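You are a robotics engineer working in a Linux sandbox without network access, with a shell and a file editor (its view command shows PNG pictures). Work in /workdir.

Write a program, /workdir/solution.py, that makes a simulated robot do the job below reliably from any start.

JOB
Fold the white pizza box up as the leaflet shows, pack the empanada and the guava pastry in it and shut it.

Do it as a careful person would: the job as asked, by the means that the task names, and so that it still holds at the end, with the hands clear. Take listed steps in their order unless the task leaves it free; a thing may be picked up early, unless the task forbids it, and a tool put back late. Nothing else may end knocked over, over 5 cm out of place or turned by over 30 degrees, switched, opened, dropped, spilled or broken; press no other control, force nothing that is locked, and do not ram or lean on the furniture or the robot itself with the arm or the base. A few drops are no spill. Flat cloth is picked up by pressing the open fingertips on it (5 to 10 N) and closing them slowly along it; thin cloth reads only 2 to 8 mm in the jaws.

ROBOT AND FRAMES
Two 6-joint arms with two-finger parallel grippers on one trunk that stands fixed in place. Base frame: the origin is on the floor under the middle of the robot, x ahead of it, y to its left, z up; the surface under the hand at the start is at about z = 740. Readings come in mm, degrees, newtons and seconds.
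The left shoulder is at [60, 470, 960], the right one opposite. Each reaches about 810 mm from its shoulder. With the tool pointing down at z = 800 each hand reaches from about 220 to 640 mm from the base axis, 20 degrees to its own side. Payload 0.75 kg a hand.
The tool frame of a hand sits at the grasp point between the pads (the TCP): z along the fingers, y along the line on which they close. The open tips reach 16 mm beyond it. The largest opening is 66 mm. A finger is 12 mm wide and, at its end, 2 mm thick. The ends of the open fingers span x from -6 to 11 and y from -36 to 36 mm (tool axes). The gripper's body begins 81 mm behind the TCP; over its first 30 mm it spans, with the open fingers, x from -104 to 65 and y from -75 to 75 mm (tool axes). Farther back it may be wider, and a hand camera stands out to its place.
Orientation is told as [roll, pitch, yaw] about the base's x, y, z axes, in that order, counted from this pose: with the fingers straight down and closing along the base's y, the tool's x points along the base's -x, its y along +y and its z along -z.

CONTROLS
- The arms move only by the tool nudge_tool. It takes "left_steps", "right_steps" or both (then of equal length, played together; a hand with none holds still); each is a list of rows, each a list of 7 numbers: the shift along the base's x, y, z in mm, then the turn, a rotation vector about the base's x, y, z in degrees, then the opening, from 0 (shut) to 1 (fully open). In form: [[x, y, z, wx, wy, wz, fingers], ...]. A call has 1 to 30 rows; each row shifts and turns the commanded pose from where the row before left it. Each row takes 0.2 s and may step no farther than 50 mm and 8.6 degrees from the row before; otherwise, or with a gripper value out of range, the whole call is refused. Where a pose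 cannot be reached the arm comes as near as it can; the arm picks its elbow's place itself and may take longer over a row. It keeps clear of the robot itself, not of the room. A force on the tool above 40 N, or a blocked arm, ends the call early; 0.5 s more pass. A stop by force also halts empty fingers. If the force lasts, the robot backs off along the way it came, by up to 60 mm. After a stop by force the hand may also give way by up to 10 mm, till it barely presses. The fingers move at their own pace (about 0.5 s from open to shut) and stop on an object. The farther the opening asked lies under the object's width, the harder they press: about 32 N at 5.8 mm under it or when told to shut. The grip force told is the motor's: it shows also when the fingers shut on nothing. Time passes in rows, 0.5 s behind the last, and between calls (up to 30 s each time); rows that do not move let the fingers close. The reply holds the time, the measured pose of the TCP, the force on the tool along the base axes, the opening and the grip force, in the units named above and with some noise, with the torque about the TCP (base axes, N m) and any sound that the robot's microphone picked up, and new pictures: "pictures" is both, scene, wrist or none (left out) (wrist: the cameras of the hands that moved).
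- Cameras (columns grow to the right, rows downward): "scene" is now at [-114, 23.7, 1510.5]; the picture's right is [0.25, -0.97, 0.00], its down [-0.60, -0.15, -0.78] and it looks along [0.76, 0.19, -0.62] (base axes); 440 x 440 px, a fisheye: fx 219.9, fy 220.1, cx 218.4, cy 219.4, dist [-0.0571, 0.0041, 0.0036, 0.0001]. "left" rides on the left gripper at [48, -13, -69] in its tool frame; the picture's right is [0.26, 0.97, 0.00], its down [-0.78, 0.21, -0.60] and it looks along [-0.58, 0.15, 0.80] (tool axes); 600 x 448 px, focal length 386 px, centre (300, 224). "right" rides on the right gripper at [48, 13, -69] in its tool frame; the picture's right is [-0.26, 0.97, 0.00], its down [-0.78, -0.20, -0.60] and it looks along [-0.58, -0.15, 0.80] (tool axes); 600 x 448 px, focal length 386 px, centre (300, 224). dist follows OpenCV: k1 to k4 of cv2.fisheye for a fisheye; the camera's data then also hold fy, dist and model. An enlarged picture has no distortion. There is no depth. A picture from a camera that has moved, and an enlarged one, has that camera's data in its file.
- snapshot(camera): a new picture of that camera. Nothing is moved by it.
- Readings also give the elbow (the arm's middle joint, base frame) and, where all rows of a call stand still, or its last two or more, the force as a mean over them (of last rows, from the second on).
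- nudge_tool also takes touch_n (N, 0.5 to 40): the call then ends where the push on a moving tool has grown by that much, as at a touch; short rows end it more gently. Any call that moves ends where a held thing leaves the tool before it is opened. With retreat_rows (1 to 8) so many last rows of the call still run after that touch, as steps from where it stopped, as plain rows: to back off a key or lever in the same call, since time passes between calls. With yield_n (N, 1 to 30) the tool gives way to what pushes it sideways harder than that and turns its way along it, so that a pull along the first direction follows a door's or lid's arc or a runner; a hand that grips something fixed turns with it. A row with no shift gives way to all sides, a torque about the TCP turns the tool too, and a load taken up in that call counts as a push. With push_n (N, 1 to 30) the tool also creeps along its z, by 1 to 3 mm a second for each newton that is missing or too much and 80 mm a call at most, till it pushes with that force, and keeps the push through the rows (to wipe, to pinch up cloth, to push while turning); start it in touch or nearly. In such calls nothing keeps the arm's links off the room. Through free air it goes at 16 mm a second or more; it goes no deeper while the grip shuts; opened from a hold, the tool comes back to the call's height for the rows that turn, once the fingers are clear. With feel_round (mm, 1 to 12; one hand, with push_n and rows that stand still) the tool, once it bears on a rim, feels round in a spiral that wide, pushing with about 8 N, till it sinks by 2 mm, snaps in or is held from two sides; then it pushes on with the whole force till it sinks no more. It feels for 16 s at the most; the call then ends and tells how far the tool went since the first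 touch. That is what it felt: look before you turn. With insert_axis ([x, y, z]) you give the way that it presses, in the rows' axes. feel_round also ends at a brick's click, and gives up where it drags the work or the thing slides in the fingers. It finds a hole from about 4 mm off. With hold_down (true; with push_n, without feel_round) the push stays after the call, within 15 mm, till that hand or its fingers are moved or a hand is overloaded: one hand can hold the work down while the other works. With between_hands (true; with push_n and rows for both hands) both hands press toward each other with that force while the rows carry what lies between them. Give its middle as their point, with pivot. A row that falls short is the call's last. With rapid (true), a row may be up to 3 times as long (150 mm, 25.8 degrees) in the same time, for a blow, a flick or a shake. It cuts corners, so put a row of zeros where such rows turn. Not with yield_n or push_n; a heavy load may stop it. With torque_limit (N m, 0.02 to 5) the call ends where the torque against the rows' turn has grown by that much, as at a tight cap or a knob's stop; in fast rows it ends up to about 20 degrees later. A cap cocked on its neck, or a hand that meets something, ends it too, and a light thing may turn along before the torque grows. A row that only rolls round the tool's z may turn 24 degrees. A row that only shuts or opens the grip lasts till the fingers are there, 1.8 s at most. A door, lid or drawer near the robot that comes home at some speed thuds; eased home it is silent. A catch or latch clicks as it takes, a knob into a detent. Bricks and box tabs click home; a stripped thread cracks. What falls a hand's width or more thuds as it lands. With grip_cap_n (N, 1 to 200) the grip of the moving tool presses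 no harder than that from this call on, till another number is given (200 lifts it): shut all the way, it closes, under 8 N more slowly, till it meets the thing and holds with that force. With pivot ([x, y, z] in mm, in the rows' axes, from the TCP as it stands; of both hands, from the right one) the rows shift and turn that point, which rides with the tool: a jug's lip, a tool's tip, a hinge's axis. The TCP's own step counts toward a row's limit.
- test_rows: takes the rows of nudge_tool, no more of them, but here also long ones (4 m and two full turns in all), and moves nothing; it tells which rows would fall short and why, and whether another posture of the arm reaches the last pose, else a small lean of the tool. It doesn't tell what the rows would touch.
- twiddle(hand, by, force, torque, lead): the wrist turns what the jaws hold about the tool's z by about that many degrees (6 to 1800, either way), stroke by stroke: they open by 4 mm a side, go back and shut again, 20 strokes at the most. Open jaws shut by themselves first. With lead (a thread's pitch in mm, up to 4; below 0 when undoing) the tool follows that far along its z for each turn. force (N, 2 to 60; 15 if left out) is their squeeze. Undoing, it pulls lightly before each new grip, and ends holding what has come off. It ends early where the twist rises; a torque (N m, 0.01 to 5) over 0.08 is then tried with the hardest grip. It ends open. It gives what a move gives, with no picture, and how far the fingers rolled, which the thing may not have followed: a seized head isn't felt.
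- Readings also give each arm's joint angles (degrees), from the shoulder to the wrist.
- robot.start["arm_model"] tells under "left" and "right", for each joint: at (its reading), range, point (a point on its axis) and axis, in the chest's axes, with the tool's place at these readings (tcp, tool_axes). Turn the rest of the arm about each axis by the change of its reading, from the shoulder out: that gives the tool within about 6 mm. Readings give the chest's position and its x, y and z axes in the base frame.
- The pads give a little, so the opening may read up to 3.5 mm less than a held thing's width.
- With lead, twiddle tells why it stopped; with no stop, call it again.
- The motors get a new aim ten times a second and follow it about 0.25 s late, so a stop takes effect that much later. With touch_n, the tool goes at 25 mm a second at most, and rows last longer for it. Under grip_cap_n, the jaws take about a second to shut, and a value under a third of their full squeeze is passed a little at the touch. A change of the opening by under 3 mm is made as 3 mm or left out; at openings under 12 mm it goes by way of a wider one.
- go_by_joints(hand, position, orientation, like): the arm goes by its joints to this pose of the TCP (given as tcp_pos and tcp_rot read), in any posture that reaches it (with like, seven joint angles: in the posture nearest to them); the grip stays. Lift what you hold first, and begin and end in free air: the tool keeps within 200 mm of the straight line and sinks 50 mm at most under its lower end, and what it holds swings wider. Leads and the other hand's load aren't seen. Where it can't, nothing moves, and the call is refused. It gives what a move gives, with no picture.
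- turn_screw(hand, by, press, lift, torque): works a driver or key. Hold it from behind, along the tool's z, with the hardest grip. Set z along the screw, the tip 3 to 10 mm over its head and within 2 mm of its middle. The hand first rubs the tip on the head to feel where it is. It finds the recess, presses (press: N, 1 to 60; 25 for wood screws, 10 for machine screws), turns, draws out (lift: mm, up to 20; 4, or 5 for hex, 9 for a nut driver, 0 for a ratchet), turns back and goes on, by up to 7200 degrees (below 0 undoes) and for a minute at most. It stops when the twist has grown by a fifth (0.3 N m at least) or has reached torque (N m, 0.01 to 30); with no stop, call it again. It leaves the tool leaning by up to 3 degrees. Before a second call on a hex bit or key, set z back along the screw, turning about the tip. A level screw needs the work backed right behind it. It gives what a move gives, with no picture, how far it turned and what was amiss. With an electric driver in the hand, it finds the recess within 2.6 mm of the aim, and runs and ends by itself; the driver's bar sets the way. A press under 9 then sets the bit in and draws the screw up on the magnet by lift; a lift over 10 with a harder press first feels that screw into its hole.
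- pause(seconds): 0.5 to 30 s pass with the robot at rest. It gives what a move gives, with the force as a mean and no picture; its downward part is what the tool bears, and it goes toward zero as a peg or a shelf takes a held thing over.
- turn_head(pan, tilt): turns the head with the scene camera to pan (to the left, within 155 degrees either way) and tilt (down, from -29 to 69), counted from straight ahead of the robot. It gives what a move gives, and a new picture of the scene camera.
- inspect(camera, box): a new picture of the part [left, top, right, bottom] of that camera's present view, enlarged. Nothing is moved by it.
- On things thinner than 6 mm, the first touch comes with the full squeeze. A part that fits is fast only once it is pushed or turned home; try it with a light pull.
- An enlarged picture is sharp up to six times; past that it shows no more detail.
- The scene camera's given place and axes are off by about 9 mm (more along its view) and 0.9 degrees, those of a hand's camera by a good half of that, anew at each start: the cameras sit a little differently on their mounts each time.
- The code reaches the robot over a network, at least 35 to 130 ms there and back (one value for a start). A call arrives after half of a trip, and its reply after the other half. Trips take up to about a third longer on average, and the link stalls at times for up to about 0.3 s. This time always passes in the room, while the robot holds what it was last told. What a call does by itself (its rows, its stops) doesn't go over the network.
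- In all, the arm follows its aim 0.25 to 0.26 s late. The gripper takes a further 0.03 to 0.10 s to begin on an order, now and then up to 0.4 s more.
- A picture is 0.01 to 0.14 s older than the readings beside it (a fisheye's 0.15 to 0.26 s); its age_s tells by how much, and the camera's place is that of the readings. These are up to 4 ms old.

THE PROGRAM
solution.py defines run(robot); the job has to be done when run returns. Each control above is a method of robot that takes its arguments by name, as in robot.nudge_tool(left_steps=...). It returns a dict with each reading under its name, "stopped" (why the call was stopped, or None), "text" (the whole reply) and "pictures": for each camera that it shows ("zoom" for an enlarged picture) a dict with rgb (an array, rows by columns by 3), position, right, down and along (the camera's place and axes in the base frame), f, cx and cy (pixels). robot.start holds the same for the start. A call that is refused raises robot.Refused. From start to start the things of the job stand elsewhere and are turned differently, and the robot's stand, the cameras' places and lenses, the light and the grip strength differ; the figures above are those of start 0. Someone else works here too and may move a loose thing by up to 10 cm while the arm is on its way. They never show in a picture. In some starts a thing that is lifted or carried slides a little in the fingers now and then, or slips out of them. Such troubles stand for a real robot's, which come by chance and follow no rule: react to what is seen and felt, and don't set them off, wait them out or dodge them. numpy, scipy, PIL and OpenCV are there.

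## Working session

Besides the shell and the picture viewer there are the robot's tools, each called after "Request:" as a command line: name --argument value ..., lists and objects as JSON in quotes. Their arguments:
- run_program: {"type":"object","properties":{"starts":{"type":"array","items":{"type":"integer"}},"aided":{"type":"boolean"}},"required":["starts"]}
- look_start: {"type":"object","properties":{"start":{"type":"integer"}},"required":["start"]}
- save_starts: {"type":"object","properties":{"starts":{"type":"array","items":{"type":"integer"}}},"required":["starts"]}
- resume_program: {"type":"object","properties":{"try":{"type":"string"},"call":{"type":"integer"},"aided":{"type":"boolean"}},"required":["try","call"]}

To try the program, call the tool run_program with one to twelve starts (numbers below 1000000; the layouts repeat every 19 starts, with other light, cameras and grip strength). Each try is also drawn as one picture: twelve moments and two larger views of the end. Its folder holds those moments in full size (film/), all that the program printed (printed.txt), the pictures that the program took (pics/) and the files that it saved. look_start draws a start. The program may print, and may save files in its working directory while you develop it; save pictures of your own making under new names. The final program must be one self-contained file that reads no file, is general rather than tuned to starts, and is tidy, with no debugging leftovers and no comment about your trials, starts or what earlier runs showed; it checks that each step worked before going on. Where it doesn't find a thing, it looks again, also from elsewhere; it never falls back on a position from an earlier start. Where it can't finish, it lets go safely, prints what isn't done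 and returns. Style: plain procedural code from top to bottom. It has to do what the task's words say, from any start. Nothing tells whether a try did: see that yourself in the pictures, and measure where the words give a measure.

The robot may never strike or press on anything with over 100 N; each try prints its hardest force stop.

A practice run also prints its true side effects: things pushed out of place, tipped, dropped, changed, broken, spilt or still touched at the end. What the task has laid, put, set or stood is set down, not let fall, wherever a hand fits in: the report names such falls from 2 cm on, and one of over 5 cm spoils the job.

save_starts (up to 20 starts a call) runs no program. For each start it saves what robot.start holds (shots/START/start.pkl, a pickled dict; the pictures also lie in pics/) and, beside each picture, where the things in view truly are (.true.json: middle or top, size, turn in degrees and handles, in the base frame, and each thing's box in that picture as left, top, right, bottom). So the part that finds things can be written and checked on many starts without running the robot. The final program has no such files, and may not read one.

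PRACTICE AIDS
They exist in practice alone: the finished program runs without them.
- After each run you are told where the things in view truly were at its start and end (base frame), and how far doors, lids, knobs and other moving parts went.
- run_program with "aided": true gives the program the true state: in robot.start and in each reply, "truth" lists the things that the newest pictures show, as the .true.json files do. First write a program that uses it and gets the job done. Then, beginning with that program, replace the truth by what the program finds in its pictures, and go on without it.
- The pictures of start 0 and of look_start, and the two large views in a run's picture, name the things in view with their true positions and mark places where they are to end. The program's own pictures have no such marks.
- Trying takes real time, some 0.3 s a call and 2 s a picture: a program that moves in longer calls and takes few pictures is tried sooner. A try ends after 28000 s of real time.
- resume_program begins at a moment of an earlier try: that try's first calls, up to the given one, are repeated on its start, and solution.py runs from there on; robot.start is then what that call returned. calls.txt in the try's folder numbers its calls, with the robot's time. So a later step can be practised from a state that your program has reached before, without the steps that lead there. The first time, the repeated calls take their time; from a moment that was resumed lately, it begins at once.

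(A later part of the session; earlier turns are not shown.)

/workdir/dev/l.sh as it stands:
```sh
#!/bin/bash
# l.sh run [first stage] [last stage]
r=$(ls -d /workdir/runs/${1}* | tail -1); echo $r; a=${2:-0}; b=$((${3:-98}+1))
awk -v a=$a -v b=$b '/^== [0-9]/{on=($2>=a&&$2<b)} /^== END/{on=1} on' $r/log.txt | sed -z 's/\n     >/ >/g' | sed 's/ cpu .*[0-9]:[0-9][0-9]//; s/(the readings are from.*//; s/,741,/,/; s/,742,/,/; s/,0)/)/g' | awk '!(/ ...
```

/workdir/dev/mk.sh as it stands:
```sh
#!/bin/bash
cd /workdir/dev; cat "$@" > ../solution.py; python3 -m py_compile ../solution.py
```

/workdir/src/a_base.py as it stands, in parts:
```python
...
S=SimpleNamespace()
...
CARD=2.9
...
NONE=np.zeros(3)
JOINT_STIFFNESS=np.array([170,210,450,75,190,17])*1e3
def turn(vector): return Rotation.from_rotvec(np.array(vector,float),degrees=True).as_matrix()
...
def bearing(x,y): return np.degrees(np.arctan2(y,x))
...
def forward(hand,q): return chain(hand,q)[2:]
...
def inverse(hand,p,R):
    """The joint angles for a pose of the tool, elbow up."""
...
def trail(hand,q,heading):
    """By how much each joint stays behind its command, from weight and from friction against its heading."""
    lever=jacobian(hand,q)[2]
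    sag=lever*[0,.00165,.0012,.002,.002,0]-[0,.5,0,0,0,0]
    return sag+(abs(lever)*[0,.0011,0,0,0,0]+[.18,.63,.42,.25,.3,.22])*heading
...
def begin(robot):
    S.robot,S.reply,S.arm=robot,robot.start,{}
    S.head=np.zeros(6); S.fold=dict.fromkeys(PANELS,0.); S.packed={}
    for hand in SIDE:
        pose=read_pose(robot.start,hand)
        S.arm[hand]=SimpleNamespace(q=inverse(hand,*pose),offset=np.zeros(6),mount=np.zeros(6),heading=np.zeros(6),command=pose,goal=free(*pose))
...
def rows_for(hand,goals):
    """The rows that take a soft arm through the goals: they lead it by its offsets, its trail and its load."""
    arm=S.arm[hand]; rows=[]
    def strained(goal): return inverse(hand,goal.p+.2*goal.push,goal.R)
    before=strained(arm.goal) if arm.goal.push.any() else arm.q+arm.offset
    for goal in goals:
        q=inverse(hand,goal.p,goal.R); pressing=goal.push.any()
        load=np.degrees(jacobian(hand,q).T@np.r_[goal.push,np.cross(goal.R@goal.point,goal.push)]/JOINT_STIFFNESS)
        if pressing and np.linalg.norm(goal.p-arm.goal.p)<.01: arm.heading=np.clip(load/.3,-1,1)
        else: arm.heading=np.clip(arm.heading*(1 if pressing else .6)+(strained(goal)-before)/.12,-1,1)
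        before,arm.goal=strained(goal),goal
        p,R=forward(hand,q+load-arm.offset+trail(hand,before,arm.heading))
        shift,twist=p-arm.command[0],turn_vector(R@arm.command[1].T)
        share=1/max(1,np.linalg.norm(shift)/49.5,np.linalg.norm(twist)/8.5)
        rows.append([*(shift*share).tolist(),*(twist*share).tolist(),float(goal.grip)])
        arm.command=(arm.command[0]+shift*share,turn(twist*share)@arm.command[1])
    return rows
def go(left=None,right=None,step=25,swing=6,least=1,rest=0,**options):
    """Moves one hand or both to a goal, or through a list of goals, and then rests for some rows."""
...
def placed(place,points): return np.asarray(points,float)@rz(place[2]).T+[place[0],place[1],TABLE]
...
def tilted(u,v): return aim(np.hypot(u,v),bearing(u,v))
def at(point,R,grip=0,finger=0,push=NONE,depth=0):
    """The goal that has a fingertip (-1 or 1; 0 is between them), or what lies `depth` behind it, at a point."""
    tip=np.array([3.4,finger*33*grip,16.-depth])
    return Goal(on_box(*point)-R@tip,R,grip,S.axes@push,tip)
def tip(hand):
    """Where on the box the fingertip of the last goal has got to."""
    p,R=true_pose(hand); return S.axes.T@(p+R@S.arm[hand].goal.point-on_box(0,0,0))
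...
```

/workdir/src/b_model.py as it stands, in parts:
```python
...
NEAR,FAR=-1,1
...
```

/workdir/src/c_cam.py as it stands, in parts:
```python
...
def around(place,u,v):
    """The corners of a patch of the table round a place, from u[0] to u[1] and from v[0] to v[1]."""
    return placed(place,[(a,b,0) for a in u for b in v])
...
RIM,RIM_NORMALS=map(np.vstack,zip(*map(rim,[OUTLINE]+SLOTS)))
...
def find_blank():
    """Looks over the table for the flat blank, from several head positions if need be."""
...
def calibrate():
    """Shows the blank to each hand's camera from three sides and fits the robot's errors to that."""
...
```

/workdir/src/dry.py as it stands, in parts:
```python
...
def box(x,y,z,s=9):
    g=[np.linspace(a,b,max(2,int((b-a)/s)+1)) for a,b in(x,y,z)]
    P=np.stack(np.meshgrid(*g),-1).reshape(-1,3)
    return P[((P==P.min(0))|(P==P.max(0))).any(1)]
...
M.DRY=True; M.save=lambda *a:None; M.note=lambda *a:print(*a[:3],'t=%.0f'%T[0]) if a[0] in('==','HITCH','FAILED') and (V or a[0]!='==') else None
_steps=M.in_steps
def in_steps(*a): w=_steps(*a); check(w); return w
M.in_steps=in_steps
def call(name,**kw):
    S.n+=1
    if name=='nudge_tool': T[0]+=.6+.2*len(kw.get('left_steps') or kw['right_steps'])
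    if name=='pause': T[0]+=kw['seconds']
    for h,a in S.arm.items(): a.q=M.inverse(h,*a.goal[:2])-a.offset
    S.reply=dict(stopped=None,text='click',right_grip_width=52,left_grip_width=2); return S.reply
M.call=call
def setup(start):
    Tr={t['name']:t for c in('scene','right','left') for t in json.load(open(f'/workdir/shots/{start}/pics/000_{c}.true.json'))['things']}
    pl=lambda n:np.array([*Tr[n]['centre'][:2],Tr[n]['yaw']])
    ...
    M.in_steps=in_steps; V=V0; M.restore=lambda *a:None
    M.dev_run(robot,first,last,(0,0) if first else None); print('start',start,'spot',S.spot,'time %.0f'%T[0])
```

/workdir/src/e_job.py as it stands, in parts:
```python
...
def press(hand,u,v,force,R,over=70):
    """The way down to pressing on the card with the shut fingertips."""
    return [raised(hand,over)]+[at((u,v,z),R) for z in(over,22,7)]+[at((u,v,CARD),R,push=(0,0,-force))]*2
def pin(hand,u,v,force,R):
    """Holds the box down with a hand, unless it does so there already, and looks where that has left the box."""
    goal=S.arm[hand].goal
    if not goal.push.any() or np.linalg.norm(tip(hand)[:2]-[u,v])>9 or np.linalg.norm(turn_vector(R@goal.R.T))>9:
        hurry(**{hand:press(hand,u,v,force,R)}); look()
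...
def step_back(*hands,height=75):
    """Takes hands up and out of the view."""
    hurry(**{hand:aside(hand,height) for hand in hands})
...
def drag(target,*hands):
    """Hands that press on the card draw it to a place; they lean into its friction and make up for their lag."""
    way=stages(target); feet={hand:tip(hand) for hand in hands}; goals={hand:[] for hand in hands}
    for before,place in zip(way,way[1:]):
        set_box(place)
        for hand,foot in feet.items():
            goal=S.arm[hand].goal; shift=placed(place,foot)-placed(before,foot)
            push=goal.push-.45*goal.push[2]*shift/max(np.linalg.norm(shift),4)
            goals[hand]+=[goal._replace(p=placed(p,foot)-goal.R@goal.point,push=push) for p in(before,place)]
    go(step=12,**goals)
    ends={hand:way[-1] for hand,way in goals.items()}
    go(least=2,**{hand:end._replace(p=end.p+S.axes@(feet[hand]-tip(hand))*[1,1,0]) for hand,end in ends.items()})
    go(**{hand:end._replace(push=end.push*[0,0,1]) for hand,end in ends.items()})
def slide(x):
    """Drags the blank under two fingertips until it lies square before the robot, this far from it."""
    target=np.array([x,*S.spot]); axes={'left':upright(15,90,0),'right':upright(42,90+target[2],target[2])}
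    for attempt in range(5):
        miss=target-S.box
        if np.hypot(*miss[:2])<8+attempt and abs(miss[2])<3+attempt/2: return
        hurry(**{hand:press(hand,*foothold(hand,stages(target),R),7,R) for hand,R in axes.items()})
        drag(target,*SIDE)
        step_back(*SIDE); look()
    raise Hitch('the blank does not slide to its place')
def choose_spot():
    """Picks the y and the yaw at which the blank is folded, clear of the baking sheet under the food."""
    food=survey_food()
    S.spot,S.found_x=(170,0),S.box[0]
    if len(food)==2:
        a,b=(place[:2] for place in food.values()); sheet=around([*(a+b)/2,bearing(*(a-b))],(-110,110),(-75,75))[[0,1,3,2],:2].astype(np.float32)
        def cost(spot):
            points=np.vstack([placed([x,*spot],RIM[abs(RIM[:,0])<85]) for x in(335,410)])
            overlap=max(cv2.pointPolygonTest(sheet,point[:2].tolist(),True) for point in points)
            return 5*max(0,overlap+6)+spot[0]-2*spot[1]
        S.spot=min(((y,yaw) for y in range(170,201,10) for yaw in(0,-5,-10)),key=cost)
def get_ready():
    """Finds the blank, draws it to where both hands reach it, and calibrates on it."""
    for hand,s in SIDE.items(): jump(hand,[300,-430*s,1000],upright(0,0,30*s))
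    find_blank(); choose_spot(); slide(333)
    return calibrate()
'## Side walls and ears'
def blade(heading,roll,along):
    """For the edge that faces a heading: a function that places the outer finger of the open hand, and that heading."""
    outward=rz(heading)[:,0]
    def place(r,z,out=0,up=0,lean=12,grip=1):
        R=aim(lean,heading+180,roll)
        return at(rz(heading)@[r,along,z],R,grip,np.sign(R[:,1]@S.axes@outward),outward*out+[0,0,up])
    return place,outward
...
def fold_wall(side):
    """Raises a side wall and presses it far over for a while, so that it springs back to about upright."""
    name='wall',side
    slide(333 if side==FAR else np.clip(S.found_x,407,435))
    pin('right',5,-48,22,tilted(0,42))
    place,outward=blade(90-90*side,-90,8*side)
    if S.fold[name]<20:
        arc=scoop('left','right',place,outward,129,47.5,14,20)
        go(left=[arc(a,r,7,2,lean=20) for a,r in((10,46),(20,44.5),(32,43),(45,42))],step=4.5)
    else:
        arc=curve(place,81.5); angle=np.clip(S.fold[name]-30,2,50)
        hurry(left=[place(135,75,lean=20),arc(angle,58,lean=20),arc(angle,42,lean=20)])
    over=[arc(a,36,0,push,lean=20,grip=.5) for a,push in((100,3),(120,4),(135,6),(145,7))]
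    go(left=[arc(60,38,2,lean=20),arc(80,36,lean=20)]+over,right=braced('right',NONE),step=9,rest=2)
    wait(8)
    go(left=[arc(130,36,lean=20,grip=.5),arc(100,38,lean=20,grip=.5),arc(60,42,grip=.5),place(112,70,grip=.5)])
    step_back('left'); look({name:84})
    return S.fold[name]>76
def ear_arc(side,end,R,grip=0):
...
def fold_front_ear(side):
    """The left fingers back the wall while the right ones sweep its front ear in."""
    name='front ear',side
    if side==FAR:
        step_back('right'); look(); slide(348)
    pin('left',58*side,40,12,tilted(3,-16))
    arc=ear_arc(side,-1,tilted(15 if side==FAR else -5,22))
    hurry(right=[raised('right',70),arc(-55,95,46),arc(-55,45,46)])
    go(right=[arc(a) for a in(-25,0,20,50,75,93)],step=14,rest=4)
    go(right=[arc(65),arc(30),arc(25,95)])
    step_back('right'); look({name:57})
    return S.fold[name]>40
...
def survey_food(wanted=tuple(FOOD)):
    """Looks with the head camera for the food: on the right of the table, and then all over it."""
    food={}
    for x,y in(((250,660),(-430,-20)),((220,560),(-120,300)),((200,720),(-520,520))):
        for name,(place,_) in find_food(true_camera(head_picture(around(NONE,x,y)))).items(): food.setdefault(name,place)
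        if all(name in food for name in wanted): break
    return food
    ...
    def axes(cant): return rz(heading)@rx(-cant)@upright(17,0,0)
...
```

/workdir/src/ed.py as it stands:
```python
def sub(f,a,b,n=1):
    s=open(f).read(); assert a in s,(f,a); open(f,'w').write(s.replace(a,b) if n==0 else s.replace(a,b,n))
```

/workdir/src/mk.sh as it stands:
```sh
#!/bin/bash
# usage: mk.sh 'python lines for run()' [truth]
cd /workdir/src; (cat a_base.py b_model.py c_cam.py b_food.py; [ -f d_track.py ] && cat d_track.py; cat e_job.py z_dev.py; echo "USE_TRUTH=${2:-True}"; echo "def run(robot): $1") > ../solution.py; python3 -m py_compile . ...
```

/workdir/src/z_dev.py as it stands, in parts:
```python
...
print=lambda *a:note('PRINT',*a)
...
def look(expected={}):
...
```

```bash
cd /workdir/src; python3 - <<'E'
from ed import sub
sub('a_base.py',"JOINT_STIFFNESS=","JOINT_RANGE=np.array([[-174,-103,14,-174,-104,-174],[174,69.6,177,174,125.5,174]])\nJOINT_STIFFNESS=")
sub('a_base.py',"arm.heading=np.clip(load/.3,-1,1)","arm.heading=np.clip(load/.3,-1,1)*[0,1,0,0,0,0]")
sub('a_base.py',"p,R=forward(hand,q+load-arm.offset+trail(hand,before,arm.heading))","p,R=forward(hand,np.clip(q+load-arm.offset+trail(hand,before,arm.heading),*JOINT_RANGE))")
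sub('e_job.py',"[at((u,v,CARD),R,push=(0,0,-force))]*2","[at((u,v,CARD),R,push=(0,0,-force*f)) for f in(.4,.8,1)]")
sub('e_job.py',"pin('right',5,-48,22,tilted(0,42))","pin('right',5,-48,21,tilted(5-5*side,42))")
sub('e_job.py',"""    ends={hand:way[-1] for hand,way in goals.items()}
    go(least=2,**{hand:end._replace(p=end.p+S.axes@(feet[hand]-tip(hand))*[1,1,0]) for hand,end in ends.items()})
    go(**{hand:end._replace(push=end.push*[0,0,1]) for hand,end in ends.items()})
""","""    ends={hand:way[-1] for hand,way in goals.items()}
    leads={hand:S.axes@(feet[hand]-tip(hand))-13*end.push/end.push[2] for hand,end in ends.items()}
    go(least=2,**{hand:end._replace(p=end.p+leads[hand]*[1,1,0]) for hand,end in ends.items()})
    go(**{hand:end._replace(push=end.push*[0,0,1]) for hand,end in ends.items()})
""")
sub('e_job.py',"def slide(x):","def slide(x,slack=1):")
sub('e_job.py',"np.hypot(*miss[:2])<8+attempt and abs(miss[2])<3+attempt/2","max(np.hypot(*miss[:2])/8,abs(miss[2])/3)<slack+attempt/6")
sub('e_job.py',"choose_spot(); slide(333)","choose_spot(); slide(333,4)")
sub('e_job.py',"    return calibrate()\n","    if not calibrate(): return False\n    choose_spot(); return True\n")
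sub('e_job.py',"S.spot,S.found_x=(170,0),S.box[0]","S.spot=170,0")
sub('e_job.py',"find_blank(); choose_spot()","find_blank(); S.found_x=max(S.found_x,S.box[0]); choose_spot()")
sub('a_base.py',"S.packed={}","S.packed={}; S.found_x=0")
sub('e_job.py',"range(170,201,10)","range(145,201,5)")
sub('e_job.py',"5*max(0,overlap+6)","5*max(0,overlap+10)")
sub('e_job.py',"pin('left',58*side,40,12,tilted(3,-16))","pin('left',65 if side==FAR else -68,40,12,tilted(3,-16))")
sub('dry.py',"M.in_steps=in_steps\ndef call","""M.in_steps=in_steps
_rows=M.rows_for
def rows_for(h,goals):
    a=S.arm[h]; top=0; R=M.JOINT_RANGE.copy(); M.JOINT_RANGE[:]=[[-999],[999]]; out=[]
    for g in goals: out+=_rows(h,[g]); top=max(top,M.inverse(h,*a.command)[1])
    M.JOINT_RANGE[:]=R
    if top>66 and M.in_steps is in_steps: print(f'      {S.tag} {h} q2 command {top:.1f}')
    return out
M.rows_for=rows_for
def call""")
E
./mk.sh 'dev_run(robot,0,17)'; for s in 9 14 7; do STAND=560 python3 dry.py 0 17 $s | grep -v "FLAP[01]!\|IW[0-2]!\|LID0!\|gap 1[12]\|crease_b" | cut -c1-200; done; python3 dry.py 0 0 0 1 2 3 4 5 6 8 10 11 12 13 15 16 17 18 | grep ^start | cut -d' ' -f2-5 | tr '\n' ' '
```

```text
 89.0 fold_wall:13    n10  gap  8! | l r378-399 pl48 st187 lo92 999 q[ 53 29 109 -30 33 -13] | r r534-534 pl147 st97 lo20 999 q[53 57 68 49 22 12]
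112.2 drag:9          n6   gap 99  | l r375-422 pl102 st93 lo72 RBE6 q[ 39 29 115 -16 47 51] | r r511-546 pl102 st77 lo25 RFE1! q[55 53 76 59 27 6]
119.2 pin:4           n16  gap 99  | l r329-416 pl162 st94 lo74 RS3! q[ 33 34 106 23 32 15]
134.4 pin:4           n12  gap 99  | l r310-416 pl29 st110 lo74 LS2! q[ 47 22 130 32 17 17]
137.4 fold_front_e:7  n14  gap 65  | r r325-475 pl6! st268 lo81 LFE24 q[67 40 89 23 35 49]
start 9 spot (145, 0) time 471
      slide:6 right q2 command 66.0
      drag:9 right q2 command 66.2
      drag:9 right q2 command 66.3
      drag:12 right q2 command 67.4
      pin:4 right q2 command 69.0
      scoop:5 right q2 command 69.2
 91.6 fold_wall:13    n10  gap  8! | l r374-397 pl74 st159 lo92 999 q[ 48 29 109 -29 31 -18] | r r571-571 pl170 st69 lo20 999 q[52 65 50 36 29 25]
      fold_wall:13 right q2 command 69.1
      slide:6 right q2 command 66.4
115.0 drag:9          n9   gap 99  | l r360-433 pl102 st65 lo72 RBE2! q[ 36 27 118 -17 45 49] | r r519-572 pl102 st49 lo25 RFE1! q[56 54 74 57 27 10]
      drag:9 right q2 command 66.5
122.6 pin:4           n15  gap 99  | l r329-403 pl162 st94 lo74 RS3! q[ 30 32 109 25 31 10]
138.0 pin:4           n12  gap 99  | l r292-403 pl29 st110 lo74 LS2! q[ 43 20 134 37 16  8]
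141.0 fold_front_e:7  n15  gap 65  | r r325-498 pl6! st268 lo81 LFE24 q[68 44 82 21 38 53]
start 14 spot (170, 0) time 475
      drag:9 right q2 command 66.1
      drag:12 right q2 command 67.0
      pin:4 right q2 command 68.2
      scoop:5 right q2 command 68.3
 92.2 fold_wall:13    n10  gap  8! | l r315-344 pl47 st185 lo92 999 q[ 46 22 122 -32 22 -26] | r r568-568 pl129 st122 lo20 999 q[59 64 52 14 21 58]
      fold_wall:13 right q2 command 68.3
      slide:6 right q2 command 66.2
115.8 drag:9          n6   gap 99  | l r366-418 pl128 st67 lo72 RBE3! q[ 30 28 117 -19 44 45] | r r541-571 pl80 st103 lo25 RFE1! q[62 58 65 37 20 40]
      drag:9 right q2 command 66.3
123.2 pin:4           n15  gap 99  | l r329-409 pl170 st81 lo74 RS3! q[ 27 33 107 26 35 -4]
138.6 pin:4           n12  gap 99  | l r280-409 pl39 st97 lo74 LS2! q[ 35 19 136 42 20 -15]
141.6 fold_front_e:7  n16  gap 65  | r r325-535 pl0! st293 lo81 LFE24 q[73 50 68 12 41 75]
145.4 fold_front_e:8  n10  gap 39  | r r530-574 pl1! st219 lo81 LFE21 q[66 60 49 13 51 70]
      pin:4 right q2 command 70.1
202.8 scoop:7         n14  gap 78  | r r569-601! pl76 st183 lo84 RFE24 q[63 67 26 1 85 73]
      scoop:7 right q2 command 66.4
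217.0 raise_front:7   n12  gap 71  | r r456-581 pl67 st181 lo41 999 q[59 47 86 74 15 2]! dq44 q5min15
322.2 fold_wing:7     n7   gap 99  | l r403-608! pl245 st16 lo247 999 q[ 13 62 13 32 130 12]! dq40 q5min87
324.2 fold_wing:8     n4   gap 99  | l r553-593! pl275 st17 lo175 999 q[ 17 45 59 27 102  0]! dq22 q5min102
349.2 fold_wing:8     n4   gap 99  | l r180-191 pl80 st350 lo180 999 q[ 35 -26 157  35  17 -179]! dq8 q5min17
350.6 fold_wing:9     n1   gap 99  | l r180-180 pl87 st362 lo180 999 q[ 35 -26 157  35  17 -179]! dq0 q5min17
start 7 spot (200, -10) time 482
0 spot (145, 0) 1 spot (150, 0) 2 spot (145, 0) 3 spot (145, 0) 4 spot (145, 0) 5 spot (145, 0) 6 spot (145, 0) 8 spot (145, 0) 10 spot (145, 0) 11 spot (145, 0) 12 spot (145, 0) 13 spot (145, 0) 15 spot (145, 0) 16 spot (145, 0) 17 spot (145, 0) 18 spot (145, 0) 
```

```bash
cd /workdir/src; python3 - <<'E'
from ed import sub
s=open('e_job.py').read()
a=s.index('def choose_spot'); b=s.index('def get_ready')
s=s[:a]+s[b:]
a=s.index('def slide(x')
s=s[:a]+'''def clear_place(x):
    """A place for the blank, this far from the robot, that is in easy reach and clear of the baking sheet."""
    food=survey_food()
    if len(food)<2: return np.array([x,175,0])
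    a,b=(place[:2] for place in food.values())
    sheet=around([*(a+b)/2,bearing(*(a-b))],(-110,110),(-75,75))[[0,1,3,2],:2].astype(np.float32)
    def cost(place):
        overlap=max(cv2.pointPolygonTest(sheet,point[:2].tolist(),True) for point in placed(place,RIM[RIM[:,1]<-120]))
        return 5*max(0,overlap+10)+place[1]-2*place[2]
    return np.array(min(([x,y,yaw] for y in range(145,201,5) for yaw in(0,-5,-10)),key=cost))
'''+s[a:]
open('e_job.py','w').write(s)
sub('e_job.py',"target=np.array([x,*S.spot]);","target=clear_place(x);")
sub('e_job.py',"choose_spot(); slide(333,4)","slide(333,4)")
sub('e_job.py',"    if not calibrate(): return False\n    choose_spot(); return True\n","    return calibrate()\n")
sub('e_job.py',"tilted(5-5*side,42)","tilted(3-3*side,42)")
sub('e_job.py',"""    if side==FAR:
        step_back('right'); look(); slide(348)""","""    if side==FAR: slide(348)""")
sub('e_job.py',"""    step_back('left'); look({name:84})
""","""    step_back('left','right'); look({name:84})
""")
sub('dry.py',"'spot',S.spot,","")
sub('dry.py',"_steps=M.in_steps","_cp=M.clear_place\ndef clear_place(x):\n    t=_cp(x)\n    if t[1]>150: print('   place',t)\n    return t\nM.clear_place=clear_place\n_steps=M.in_steps")
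E
./mk.sh 'dev_run(robot,0,17)'; for s in 14 7; do STAND=560 python3 dry.py 0 17 $s | grep -v "FLAP[01]!\|IW[0-2]!\|LID0!\|gap 1[012]\|crease_b\|command 6[678]\|S[23]!" | cut -c1-200; done;./mk.sh 'dev_run(robot,0,10)'
```

```text
   place [333 170   0]
   place [333 170   0]
   place [435. 170.   0.]
      pin:4 right q2 command 71.2
      scoop:5 right q2 command 71.4
      fold_wall:13 right q2 command 71.3
   place [348 170   0]
113.6 drag:9          n9   gap 99  | l r360-433 pl102 st65 lo72 RBE2! q[ 36 27 118 -17 45 49] | r r519-572 pl102 st49 lo25 RFE1! q[56 54 74 57 27 10]
139.6 fold_front_e:6  n15  gap 65  | r r325-498 pl6! st268 lo81 LFE24 q[68 44 82 21 38 53]
start 14 time 474
   place [333 155   0]
   place [333 155   0]
   place [407. 200. -10.]
      pin:4 right q2 command 69.2
      scoop:5 right q2 command 69.3
      fold_wall:13 right q2 command 69.2
   place [348 170   0]
138.6 fold_front_e:6  n15  gap 65  | r r325-498 pl6! st268 lo81 LFE24 q[68 44 82 21 38 53]
start 7 time 476
```

```bash
cd /workdir/src; python3 - <<'E'
from ed import sub
sub('e_job.py',"tilted(3-3*side,42)","tilted(5-5*side,42)")
sub('e_job.py',"blade(90-90*side,-90,8*side)","blade(90-90*side,-90,8 if side==FAR else -12)")
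sub('e_job.py',"407,435","405,426")
E
./mk.sh 'dev_run(robot,0,17)'; for s in 14; do STAND=560 python3 dry.py 1 2 $s | cut -c1-200; done;./mk.sh 'dev_run(robot,0,17)'
```

```text
   place [333 170   0]
   place [333 170   0]
 33.6 scoop:4         n3   gap 11! | l r498-498 pl190 st81 lo82 999 q[ 36 44 81  4 60 -56]
 34.8 scoop:5         n3   gap 11! | l r491-495 pl181 st84 lo82 999 q[ 37 43 83  4 58 -55] | r r532-532 pl92 st146 lo25 999 q[58 56 69 52 27 17]
 36.0 scoop:7         n12  gap 11! | l r470-484 pl165 st95 lo82 999 q[ 39 38 89  2 54 -52]
 44.6 fold_wall:13    n10  gap 12! | l r483-515 pl156 st102 lo92 999 q[ 38 41 86 13 70 -58] | r r532-532 pl92 st146 lo25 999 q[58 56 69 52 27 17]
   place [426. 170.   0.]
      drag:12 right q2 command 66.2
      pin:4 right q2 command 67.6
      scoop:5 right q2 command 67.8
 92.6 fold_wall:13    n10  gap  9! | l r365-388 pl66 st168 lo92 999 q[ 49 28 112 -30 31 -17] | r r566-566 pl166 st78 lo20 999 q[53 64 53 37 27 25]
      fold_wall:13 right q2 command 67.7
start 14 time 109
```

Request:
run_program --starts '[9,4,7,14,11]' --aided true

```text
start 9: the program ran to its end; ended at 171 s after 79 calls; force stops 0; side effects: none; picture: runs/069_start9/film.png
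truly, at the start (base frame, mm): white pizza box middle [366.0, 150.0, 741.0], turned -13.0 degrees; empanada middle [306.0, -184.0, 755.0], turned -84.0 degrees; white pizza box inside top [367.0, 152.0, 743.0], turned -13.0 degrees; guava pastry middle [406.0, -183.0, 755.0], turned -94.0 degrees; small baking sheet middle [356.0, -184.0, 744.0], turned -90.0 degrees; white pizza box inner wall middle [330.0, -11.0, 741.0], turned to 0.0 degrees (shut 90.0, open 0.0); white pizza box wall top middle [336.0, 16.0, 741.0], turned to -0.0 degrees (shut 90.0, open 0.0); white pizza box front wall middle [342.0, 42.0, 741.0], turned to -0.0 degrees (shut 90.0, open 0.0); white pizza box right front ear middle [444.0, 17.0, 741.0], turned to -0.0 degrees (shut 90.0, open 0.0); white pizza box left side middle [263.0, 174.0, 741.0], turned to 0.0 degrees (shut 90.0, open 0.0); white pizza box left front ear middle [239.0, 64.0, 741.0], turned to -0.0 degrees (shut 90.0, open 0.0); white pizza box back wall middle [391.0, 258.0, 741.0], turned to -0.0 degrees (shut 90.0, open 0.0); white pizza box right side middle [469.0, 127.0, 741.0], turned to 0.0 degrees (shut 90.0, open 0.0); white pizza box left back ear middle [288.0, 281.0, 741.0], turned to 0.0 degrees (shut 90.0, open 0.0); white pizza box right back ear middle [494.0, 235.0, 741.0], turned to 0.0 degrees (shut 90.0, open 0.0); white pizza box lid middle [414.0, 361.0, 741.0], turned to 0.0 degrees (shut 90.0, open 0.0)
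truly, at the end (base frame, mm): white pizza box middle [411.0, 135.0, 741.0], turned -5.0 degrees; empanada middle [306.0, -184.0, 755.0], turned -84.0 degrees; white pizza box inside top [411.0, 137.0, 743.0], turned -5.0 degrees; guava pastry middle [406.0, -183.0, 755.0], turned -94.0 degrees; white pizza box lid flap middle [441.0, 451.0, 742.0], turned to 0.0 degrees (shut 90.0, open 0.0); white pizza box left lid wing middle [337.0, 363.0, 742.0], turned to 1.0 degrees (shut 90.0, open 0.0); white pizza box lid middle [432.0, 350.0, 741.0], turned to -0.0 degrees (shut 90.0, open 0.0); small baking sheet middle [356.0, -184.0, 744.0], turned -90.0 degrees; white pizza box right lid wing middle [527.0, 344.0, 742.0], turned to 1.1 degrees (shut 90.0, open 0.0); white pizza box left back ear middle [317.0, 255.0, 744.0], turned to 0.1 degrees (shut 90.0, open 0.0); white pizza box back wall middle [421.0, 245.0, 741.0], turned to 0.0 degrees (shut 90.0, open 0.0); white pizza box right back ear middle [507.0, 237.0, 765.0], turned to -0.6 degrees (shut 90.0, open 0.0); sauce lid middle [430.0, 702.0, 754.0], turned -90.0 degrees; pot divider middle [485.0, 740.0, 766.0], turned -90.0 degrees; drying board middle [435.0, 740.0, 751.0], turned -90.0 degrees; white pizza box left side middle [306.0, 145.0, 744.0], turned to 5.4 degrees (shut 90.0, open 0.0)
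truly, parts that move: white pizza box inner wall turns from 90 (shut) to 0 (open) degrees: 0 at the start, 0 to 0 on the way, -0 at the end; white pizza box wall top turns from 90 (shut) to 0 (open) degrees: -0 at the start, -0 to -0 on the way, -0 at the end; white pizza box front wall turns from 90 (shut) to 0 (open) degrees: -0 at the start, -0 to 0.2 on the way, 0.2 at the end; white pizza box right front ear turns from 90 (shut) to 0 (open) degrees: -0 at the start, -6.8 to -0 on the way, -0.6 at the end; white pizza box left side turns from 90 (shut) to 0 (open) degrees: 0 at the start, 0 to 19.6 on the way, 5.4 at the end; white pizza box left front ear turns from 90 (shut) to 0 (open) degrees: -0 at the start, -0 to -0 on the way, 0 at the end; white pizza box back wall turns from 90 (shut) to 0 (open) degrees: -0 at the start, -0.1 to 0.1 on the way, 0 at the end; white pizza box right side turns from 90 (shut) to 0 (open) degrees: 0 at the start, 0 to 137.8 on the way, 80.8 at the end

start 4: the program ran to its end; ended at 195 s after 98 calls; force stops 1, the hardest at 40 N; side effects: none; picture: runs/069_start4/film.png
truly, at the start (base frame, mm): white pizza box middle [292.0, 44.0, 741.0], turned 35.0 degrees; empanada middle [334.0, -317.0, 755.0], turned -65.0 degrees; white pizza box inside top [291.0, 45.0, 743.0], turned 35.0 degrees; guava pastry middle [428.0, -285.0, 755.0], turned -75.0 degrees; white pizza box front wall middle [356.0, -47.0, 741.0], turned to -0.0 degrees (shut 90.0, open 0.0); white pizza box wall top middle [371.0, -69.0, 741.0], turned to -0.0 degrees (shut 90.0, open 0.0); white pizza box right front ear middle [443.0, 13.0, 741.0], turned to -0.0 degrees (shut 90.0, open 0.0); white pizza box inner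 wall middle [387.0, -91.0, 741.0], turned to -0.0 degrees (shut 90.0, open 0.0); white pizza box right side middle [379.0, 105.0, 741.0], turned to -0.0 degrees (shut 90.0, open 0.0); white pizza box left front ear middle [270.0, -109.0, 741.0], turned to -0.0 degrees (shut 90.0, open 0.0); white pizza box left side middle [206.0, -17.0, 741.0], turned to 0.0 degrees (shut 90.0, open 0.0); white pizza box back wall middle [228.0, 135.0, 741.0], turned to -0.0 degrees (shut 90.0, open 0.0); pizza box leaflet middle [629.0, 5.0, 873.0], turned -92.0 degrees; white pizza box right back ear middle [315.0, 195.0, 741.0], turned to 0.0 degrees (shut 90.0, open 0.0); small baking sheet middle [381.0, -301.0, 744.0], turned -71.0 degrees; white pizza box lid middle [168.0, 221.0, 741.0], turned to -0.0 degrees (shut 90.0, open 0.0)
truly, at the end (base frame, mm): white pizza box middle [388.0, 138.0, 741.0], turned 1.0 degrees; empanada middle [334.0, -317.0, 755.0], turned -65.0 degrees; white pizza box inside top [388.0, 139.0, 743.0], turned 1.0 degrees; guava pastry middle [428.0, -285.0, 755.0], turned -75.0 degrees; small baking sheet middle [381.0, -301.0, 744.0], turned -71.0 degrees; white pizza box lid flap middle [380.0, 455.0, 742.0], turned to 0.0 degrees (shut 90.0, open 0.0); white pizza box lid middle [382.0, 354.0, 741.0], turned to -0.0 degrees (shut 90.0, open 0.0); white pizza box left lid wing middle [287.0, 355.0, 742.0], turned to 0.4 degrees (shut 90.0, open 0.0); white pizza box right lid wing middle [478.0, 360.0, 742.0], turned to 1.0 degrees (shut 90.0, open 0.0); sauce lid middle [430.0, 602.0, 754.0], turned -90.0 degrees; white pizza box right back ear middle [470.0, 250.0, 765.0], turned to -0.2 degrees (shut 90.0, open 0.0); white pizza box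 back wall middle [385.0, 249.0, 741.0], turned to 0.0 degrees (shut 90.0, open 0.0); drying board middle [435.0, 640.0, 751.0], turned -90.0 degrees; pot divider middle [485.0, 640.0, 766.0], turned -90.0 degrees; white pizza box left back ear middle [280.0, 245.0, 742.0], turned to 0.1 degrees (shut 90.0, open 0.0); sauce tub middle [430.0, 678.0, 763.0], turned -90.0 degrees
truly, parts that move: white pizza box front wall turns from 90 (shut) to 0 (open) degrees: -0 at the start, -0 to 0.2 on the way, 0.1 at the end; white pizza box wall top turns from 90 (shut) to 0 (open) degrees: -0 at the start, -0 to -0 on the way, 0 at the end; white pizza box right front ear turns from 90 (shut) to 0 (open) degrees: -0 at the start, -12.2 to -0 on the way, -0.2 at the end; white pizza box inner wall turns from 90 (shut) to 0 (open) degrees: -0 at the start, -0 to -0 on the way, 0 at the end; white pizza box right side turns from 90 (shut) to 0 (open) degrees: -0 at the start, -0 to 140.4 on the way, 82.3 at the end; white pizza box left front ear turns from 90 (shut) to 0 (open) degrees: -0 at the start, -0 to -0 on the way, 0 at the end; white pizza box left side turns from 90 (shut) to 0 (open) degrees: 0 at the start, 0 to 0.3 on the way, 0 at the end; white pizza box back wall turns from 90 (shut) to 0 (open) degrees: -0 at the start, -0 to 0.1 on the way, 0 at the end

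start 7: the program ran to its end; ended at 174 s after 79 calls; force stops 0; side effects: none; picture: runs/069_start7/film.png
truly, at the start (base frame, mm): white pizza box middle [339.0, 181.0, 741.0], turned -19.0 degrees; empanada middle [492.0, -68.0, 755.0], turned 139.0 degrees; white pizza box inside top [339.0, 183.0, 743.0], turned -19.0 degrees; guava pastry middle [418.0, -136.0, 755.0], turned 129.0 degrees; white pizza box right back ear middle [474.0, 251.0, 741.0], turned to 0.0 degrees (shut 90.0, open 0.0); white pizza box back wall middle [375.0, 286.0, 741.0], turned to -0.0 degrees (shut 90.0, open 0.0); white pizza box right lid wing middle [501.0, 357.0, 741.0], turned to 0.0 degrees (shut 90.0, open 0.0); white pizza box lid middle [409.0, 386.0, 741.0], turned to 0.0 degrees (shut 90.0, open 0.0); white pizza box right side middle [439.0, 147.0, 741.0], turned to 0.0 degrees (shut 90.0, open 0.0); pizza box leaflet middle [710.0, 271.0, 873.0], turned -90.0 degrees; white pizza box left back ear middle [275.0, 320.0, 741.0], turned to 0.0 degrees (shut 90.0, open 0.0); white pizza box left lid wing middle [320.0, 420.0, 741.0], turned to 0.0 degrees (shut 90.0, open 0.0); white pizza box lid flap middle [442.0, 481.0, 741.0], turned to 0.0 degrees (shut 90.0, open 0.0); white pizza box left side middle [239.0, 216.0, 741.0], turned to 0.0 degrees (shut 90.0, open 0.0); white pizza box right front ear middle [402.0, 41.0, 741.0], turned to -0.0 degrees (shut 90.0, open 0.0); white pizza box front wall middle [303.0, 77.0, 741.0], turned to -0.0 degrees (shut 90.0, open 0.0)
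truly, at the end (base frame, mm): white pizza box middle [404.0, 185.0, 741.0], turned -12.0 degrees; empanada middle [492.0, -68.0, 755.0], turned 138.0 degrees; white pizza box inside top [405.0, 187.0, 743.0], turned -12.0 degrees; guava pastry middle [418.0, -136.0, 755.0], turned 128.0 degrees; white pizza box left lid wing middle [355.0, 419.0, 742.0], turned to 0.6 degrees (shut 90.0, open 0.0); white pizza box lid middle [448.0, 397.0, 742.0], turned to -0.0 degrees (shut 90.0, open 0.0); white pizza box lid flap middle [469.0, 496.0, 742.0], turned to 0.7 degrees (shut 90.0, open 0.0); white pizza box left back ear middle [323.0, 314.0, 742.0], turned to 0.4 degrees (shut 90.0, open 0.0); white pizza box back wall middle [427.0, 294.0, 742.0], turned to 0.0 degrees (shut 90.0, open 0.0); white pizza box right lid wing middle [542.0, 381.0, 742.0], turned to 1.0 degrees (shut 90.0, open 0.0); white pizza box right back ear middle [510.0, 276.0, 765.0], turned to -0.5 degrees (shut 90.0, open 0.0); white pizza box left side middle [301.0, 207.0, 742.0], turned to 1.2 degrees (shut 90.0, open 0.0); white pizza box right side middle [488.0, 168.0, 765.0], turned to 81.0 degrees (shut 90.0, open 0.0); small baking sheet middle [455.0, -102.0, 744.0], turned 132.0 degrees; pizza box leaflet middle [710.0, 271.0, 873.0], turned -90.0 degrees; sauce lid middle [480.0, 752.0, 754.0], turned -90.0 degrees
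truly, parts that move: white pizza box right back ear turns from 90 (shut) to 0 (open) degrees: 0 at the start, -8 to 0.2 on the way, -0.5 at the end; white pizza box back wall turns from 90 (shut) to 0 (open) degrees: -0 at the start, -0 to -0 on the way, 0 at the end; white pizza box right lid wing turns from 90 (shut) to 0 (open) degrees: 0 at the start, 0 to 1 on the way, 1 at the end; white pizza box lid turns from 90 (shut) to 0 (open) degrees: 0 at the start, 0 to 0 on the way, -0 at the end; white pizza box right side turns from 90 (shut) to 0 (open) degrees: 0 at the start, 0 to 138.4 on the way, 81 at the end; white pizza box left back ear turns from 90 (shut) to 0 (open) degrees: 0 at the start, 0 to 0.4 on the way, 0.4 at the end; white pizza box left lid wing turns from 90 (shut) to 0 (open) degrees: 0 at the start, 0 to 0.6 on the way, 0.6 at the end; white pizza box lid flap turns from 90 (shut) to 0 (open) degrees: 0 at the start, 0 to 0.8 on the way, 0.7 at the end

start 14: the program ran to its end; ended at 188 s after 92 calls; force stops 0; side effects: takeout is still touched; picture: runs/069_start14/film.png
truly, at the start (base frame, mm): white pizza box middle [499.0, 170.0, 741.0], turned -13.0 degrees; empanada middle [415.0, -122.0, 755.0], turned -108.0 degrees; white pizza box inside top [500.0, 172.0, 743.0], turned -13.0 degrees; guava pastry middle [506.0, -162.0, 755.0], turned -118.0 degrees; white pizza box left side middle [397.0, 194.0, 741.0], turned to 0.0 degrees (shut 90.0, open 0.0); white pizza box left back ear middle [422.0, 301.0, 741.0], turned to 0.0 degrees (shut 90.0, open 0.0); white pizza box left front ear middle [371.0, 85.0, 741.0], turned to -0.0 degrees (shut 90.0, open 0.0); white pizza box back wall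 middle [525.0, 278.0, 741.0], turned to -0.0 degrees (shut 90.0, open 0.0); white pizza box front wall middle [474.0, 62.0, 741.0], turned to -0.0 degrees (shut 90.0, open 0.0); white pizza box wall top middle [468.0, 35.0, 741.0], turned to -0.0 degrees (shut 90.0, open 0.0); white pizza box left lid wing middle [457.0, 405.0, 741.0], turned to 0.0 degrees (shut 90.0, open 0.0); white pizza box inner wall middle [461.0, 9.0, 741.0], turned to 0.0 degrees (shut 90.0, open 0.0); white pizza box right side middle [602.0, 146.0, 741.0], turned to 0.0 degrees (shut 90.0, open 0.0); small baking sheet middle [460.0, -142.0, 744.0], turned -114.0 degrees; white pizza box lid middle [549.0, 380.0, 741.0], turned to 0.0 degrees (shut 90.0, open 0.0); white pizza box right back ear middle [627.0, 253.0, 741.0], turned to 0.0 degrees (shut 90.0, open 0.0)
truly, at the end (base frame, mm): white pizza box middle [337.0, 165.0, 761.0], turned -4.0 degrees; empanada middle [411.0, -134.0, 755.0], turned -104.0 degrees; white pizza box inside top [337.0, 166.0, 762.0], turned -4.0 degrees; guava pastry middle [504.0, -168.0, 755.0], turned -113.0 degrees; white pizza box left side middle [250.0, 170.0, 743.0], turned to 80.9 degrees (shut 90.0, open 0.0); white pizza box left back ear middle [252.0, 279.0, 743.0], turned to -10.3 degrees (shut 90.0, open 0.0); white pizza box back wall middle [343.0, 275.0, 763.0], turned to 0.0 degrees (shut 90.0, open 0.0); white pizza box right side middle [403.0, 160.0, 821.0], turned to 79.8 degrees (shut 90.0, open 0.0); white pizza box left front ear middle [241.0, 58.0, 737.0], turned to -10.3 degrees (shut 90.0, open 0.0); white pizza box right back ear middle [409.0, 270.0, 823.0], turned to -0.9 degrees (shut 90.0, open 0.0); white pizza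 box front wall middle [332.0, 54.0, 758.0], turned to 0.1 degrees (shut 90.0, open 0.0); white pizza box left lid wing middle [263.0, 389.0, 723.0], turned to 0.6 degrees (shut 90.0, open 0.0); white pizza box lid middle [348.0, 381.0, 766.0], turned to -0.0 degrees (shut 90.0, open 0.0); white pizza box right front ear middle [374.0, 62.0, 811.0], turned to 57.2 degrees (shut 90.0, open 0.0); white pizza box wall top middle [330.0, 27.0, 757.0], turned to 0.1 degrees (shut 90.0, open 0.0); white pizza box inner wall middle [329.0, 0.0, 757.0], turned to 0.0 degrees (shut 90.0, open 0.0)
truly, parts that move: white pizza box left side turns from 90 (shut) to 0 (open) degrees: 0 at the start, -4.8 to 145.4 on the way, 80.9 at the end; white pizza box left back ear turns from 90 (shut) to 0 (open) degrees: 0 at the start, -25.7 to 0.3 on the way, -10.3 at the end; white pizza box left front ear turns from 90 (shut) to 0 (open) degrees: -0 at the start, -25.8 to 0.1 on the way, -10.3 at the end; white pizza box back wall turns from 90 (shut) to 0 (open) degrees: -0 at the start, -0.1 to 0.2 on the way, 0 at the end; white pizza box front wall turns from 90 (shut) to 0 (open) degrees: -0 at the start, -0 to 0.5 on the way, 0.1 at the end; white pizza box wall top turns from 90 (shut) to 0 (open) degrees: -0 at the start, -0 to 0.2 on the way, 0.1 at the end; white pizza box left lid wing turns from 90 (shut) to 0 (open) degrees: 0 at the start, 0 to 0.6 on the way, 0.6 at the end; white pizza box inner wall turns from 90 (shut) to 0 (open) degrees: 0 at the start, 0 to 0 on the way, 0 at the end

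start 11: the program ran to its end; ended at 314 s after 151 calls; force stops 0; side effects: takeout is still touched; picture: runs/069_start11/film.png
truly, at the start (base frame, mm): white pizza box middle [260.0, 144.0, 741.0], turned -3.0 degrees; empanada middle [298.0, -145.0, 755.0], turned -84.0 degrees; white pizza box inside top [260.0, 145.0, 743.0], turned -3.0 degrees; guava pastry middle [398.0, -146.0, 755.0], turned -94.0 degrees; white pizza box right side middle [366.0, 139.0, 741.0], turned to 0.0 degrees (shut 90.0, open 0.0); small baking sheet middle [348.0, -146.0, 744.0], turned -90.0 degrees; white pizza box right front ear middle [360.0, 26.0, 741.0], turned to -0.0 degrees (shut 90.0, open 0.0); white pizza box front wall middle [255.0, 33.0, 741.0], turned to -0.0 degrees (shut 90.0, open 0.0); white pizza box right back ear middle [370.0, 249.0, 741.0], turned to 0.0 degrees (shut 90.0, open 0.0); white pizza box inner wall middle [253.0, -21.0, 741.0], turned to 0.0 degrees (shut 90.0, open 0.0); white pizza box back wall middle [265.0, 254.0, 741.0], turned to -0.0 degrees (shut 90.0, open 0.0); pizza box leaflet middle [613.0, 124.0, 873.0], turned -87.0 degrees; white pizza box right lid wing middle [365.0, 358.0, 741.0], turned to 0.0 degrees (shut 90.0, open 0.0); white pizza box lid middle [270.0, 360.0, 741.0], turned to 0.0 degrees (shut 90.0, open 0.0)
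truly, at the end (base frame, mm): white pizza box middle [332.0, 90.0, 741.0], turned 1.0 degrees; empanada middle [298.0, -145.0, 755.0], turned -84.0 degrees; white pizza box inside top [332.0, 92.0, 743.0], turned 1.0 degrees; guava pastry middle [398.0, -146.0, 755.0], turned -94.0 degrees; white pizza box back wall middle [331.0, 201.0, 741.0], turned to 0.0 degrees (shut 90.0, open 0.0); white pizza box left back ear middle [270.0, 188.0, 768.0], turned to 55.0 degrees (shut 90.0, open 0.0); white pizza box right back ear middle [395.0, 190.0, 768.0], turned to 54.6 degrees (shut 90.0, open 0.0); white pizza box left side middle [249.0, 89.0, 766.0], turned to 84.3 degrees (shut 90.0, open 0.0); white pizza box right side middle [417.0, 91.0, 765.0], turned to 81.9 degrees (shut 90.0, open 0.0); white pizza box left front ear middle [278.0, 3.0, 768.0], turned to 82.6 degrees (shut 90.0, open 0.0); white pizza box right front ear middle [390.0, 3.0, 769.0], turned to 80.6 degrees (shut 90.0, open 0.0); white pizza box front wall middle [333.0, -12.0, 760.0], turned to 50.2 degrees (shut 90.0, open 0.0); white pizza box inner wall middle [333.0, -8.0, 797.0], turned to 70.2 degrees (shut 90.0, open 0.0); white pizza box lid middle [330.0, 306.0, 741.0], turned to -0.0 degrees (shut 90.0, open 0.0); white pizza box wall top middle [334.0, -28.0, 782.0], turned to 28.3 degrees (shut 90.0, open 0.0); white pizza box left lid wing middle [235.0, 309.0, 742.0], turned to 0.5 degrees (shut 90.0, open 0.0)
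truly, parts that move: white pizza box right side turns from 90 (shut) to 0 (open) degrees: 0 at the start, 0 to 140.1 on the way, 81.9 at the end; white pizza box right front ear turns from 90 (shut) to 0 (open) degrees: -0 at the start, -11.5 to 113 on the way, 80.6 at the end; white pizza box front wall turns from 90 (shut) to 0 (open) degrees: -0 at the start, -0 to 90.8 on the way, 50.2 at the end; white pizza box right back ear turns from 90 (shut) to 0 (open) degrees: 0 at the start, -11.5 to 107.7 on the way, 54.6 at the end; white pizza box inner wall turns from 90 (shut) to 0 (open) degrees: 0 at the start, 0 to 125.2 on the way, 70.2 at the end; white pizza box back wall turns from 90 (shut) to 0 (open) degrees: -0 at the start, -0.1 to 0.4 on the way, 0 at the end; white pizza box right lid wing turns from 90 (shut) to 0 (open) degrees: 0 at the start, 0 to 0.6 on the way, 0.5 at the end; white pizza box lid turns from 90 (shut) to 0 (open) degrees: 0 at the start, -0.4 to 0.1 on the way, -0 at the end
```

```bash
cd /workdir; dev/l.sh 069_start9 2 2 | grep -v "slide:8\|drag:1\|slide:6" | head -24; dev/l.sh 069_start4 2 2 | grep -v "slide:8\|drag:1\|slide:6" | head -20;  dev/l.sh 069_start7 2 2 | grep -v "slide:8\|drag:1\|slide:6" | head -20
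```

```text
/workdir/runs/069_start9
== 2 fold the near side wall call 42 t 84.90
45 drag:9 l -1,148,3 e -1,2,-0 F -14,5,16 w0/26
45 drag:9 r -3,-55,0 e -2,0,-1 F -11,-8,12 w0/26 > box=(403,145,0)
50 pin:4 r 4,-48,1 e -1,0,-2 F -6,-9,29 w0/26
52 scoop:3 l -137,13,19 e 1,1,-1 F 2,-2,4 w66/0
53 scoop:4 l -138,13,1 e -0,1,0 F -4,5,14 w66/0
54 scoop:5 l -130,13,1 e -1,1,1 F -14,9,11 w66/0
54 scoop:5 r 4,-49,1 e -1,0,-2 F 2,-5,27 w0/25 > box=(408,147,1)
55 scoop:7 l -122,17,14 e -3,5,-6 F -13,4,-10 w66/0 > LS=17 box=(413,146,-2)
56 scoop:8 l -137,11,1 e 1,-1,1 F -3,-0,11 w66/0 > LS=2
57 scoop:9 l -132,10,1 e -4,-2,1 F -17,10,20 w66/0
58 fold_wall:8 l -108,13,32 e 7,1,2 F -0,1,-7 w66/0
59 fold_wall:13 l -53,16,16 e 2,4,-5 F -5,7,4 w33/0
59 fold_wall:13 r 7,-49,1 e 2,0,-2 F -1,-1,26 w0/26
61 fold_wall:15 l -111,10,71 e 1,-2,1 F 2,-2,-6 w33/0
62 fold_wall:16 l -30,293,178 e -0,-1,2 F 1,-1,-7 w33/0
62 fold_wall:16 r -85,-518,155 e -0,1,1 F 8,3,-2 w0/26 > box=(408,140,-2)
RETRY fold the near side wall
66 pin:4 r 4,-49,1 e -1,-1,-2 F -6,-10,28 w0/26
68 scoop:3 l -138,12,19 e 0,0,-1 F 1,-1,4 w66/0
69 scoop:4 l -138,13,1 e -0,1,0 F -3,3,13 w66/0
70 scoop:5 l -130,13,1 e -1,1,0 F -15,9,8 w66/0
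70 scoop:5 r 4,-49,1 e -0,-0,-2 F -2,-13,30 w0/25
/workdir/runs/069_start4
== 2 fold the near side wall call 61 t 110.00
64 drag:9 l -4,150,1 e -2,2,-0 F -10,4,10 w0/20
64 drag:9 r -3,-51,3 e -2,2,1 F -13,-9,14 w0/20 > box=(392,151,3)
69 pin:4 r 7,-47,4 e 2,1,1 F -12,-16,30 w0/20
71 scoop:3 l -140,14,20 e -2,2,0 F 1,-2,3 w66/0
72 scoop:4 l -140,16,-2 e -2,4,-2 F -1,6,5 w66/0
73 scoop:5 l -129,14,-1 e 0,2,-1 F -10,6,3 w66/1
73 scoop:5 r 7,-48,3 e 3,1,1 F 6,-4,30 w0/20
74 scoop:7 l -105,15,26 e 13,3,5 F -1,1,-5 w66/0
75 scoop:8 l -137,13,-1 e 0,1,-1 F -0,-0,3 w66/0
76 scoop:9 l -129,12,-0 e -2,0,-1 F -9,7,1 w66/0
77 fold_wall:8 l -106,13,36 e 6,1,6 F -2,1,-6 w66/0
78 fold_wall:13 l -51,17,18 e 3,5,-3 F -4,6,3 w33/0
78 fold_wall:13 r 7,-47,3 e 2,2,1 F -5,-9,29 w0/20
80 fold_wall:15 l -113,11,72 e -1,-1,2 F 0,1,-7 w33/0
81 fold_wall:16 l -20,296,180 e -0,0,5 F -0,-0,-6 w33/0
81 fold_wall:16 r -100,-515,154 e -1,2,0 F 8,4,-4 w0/20 > box=(392,144,2)
RETRY fold the near side wall
85 pin:4 r 6,-47,4 e 1,1,1 F -7,-10,28 w0/20
/workdir/runs/069_start7
== 2 fold the near side wall call 42 t 86.20
45 drag:9 l -5,149,1 e -3,2,-0 F -10,-1,10 w0/21
45 drag:9 r -0,-57,1 e -1,-0,-0 F -10,-18,12 w0/21 > box=(404,195,-7)
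50 pin:4 r 6,-49,2 e 1,-1,-1 F -8,-16,30 w0/21 > box=(407,199,-8)
52 scoop:3 l -138,12,20 e 0,0,0 F 2,0,4 w66/0
53 scoop:4 l -140,13,-0 e -2,1,-1 F 1,-1,7 w66/0
54 scoop:5 l -131,12,0 e -2,0,-0 F -15,4,5 w66/0
54 scoop:5 r 6,-52,2 e 1,-1,-1 F -1,-15,27 w0/21
55 scoop:7 l -110,12,25 e 10,-0,4 F -0,0,-7 w66/0 > box=(410,199,-9)
56 scoop:8 l -138,12,0 e 1,0,-0 F -0,0,4 w66/0
57 scoop:9 l -131,11,-0 e -2,-1,-1 F -13,2,8 w66/1
58 fold_wall:8 l -110,11,34 e 4,-1,4 F -0,-0,-8 w66/0
59 fold_wall:13 l -54,15,20 e 1,3,-2 F -7,4,4 w33/0
59 fold_wall:13 r 7,-52,2 e 2,-1,-1 F -4,-11,28 w0/21
61 fold_wall:15 l -112,12,71 e 0,-0,1 F 2,-1,-7 w33/0
62 fold_wall:16 l -64,229,179 e 0,0,4 F 1,-0,-6 w33/0
62 fold_wall:16 r 2,-580,156 e 2,-1,2 F 8,5,-3 w0/21 > box=(405,192,-10)
RETRY fold the near side wall
66 pin:4 r 5,-50,2 e 0,-2,-1 F -9,-21,28 w0/21
```

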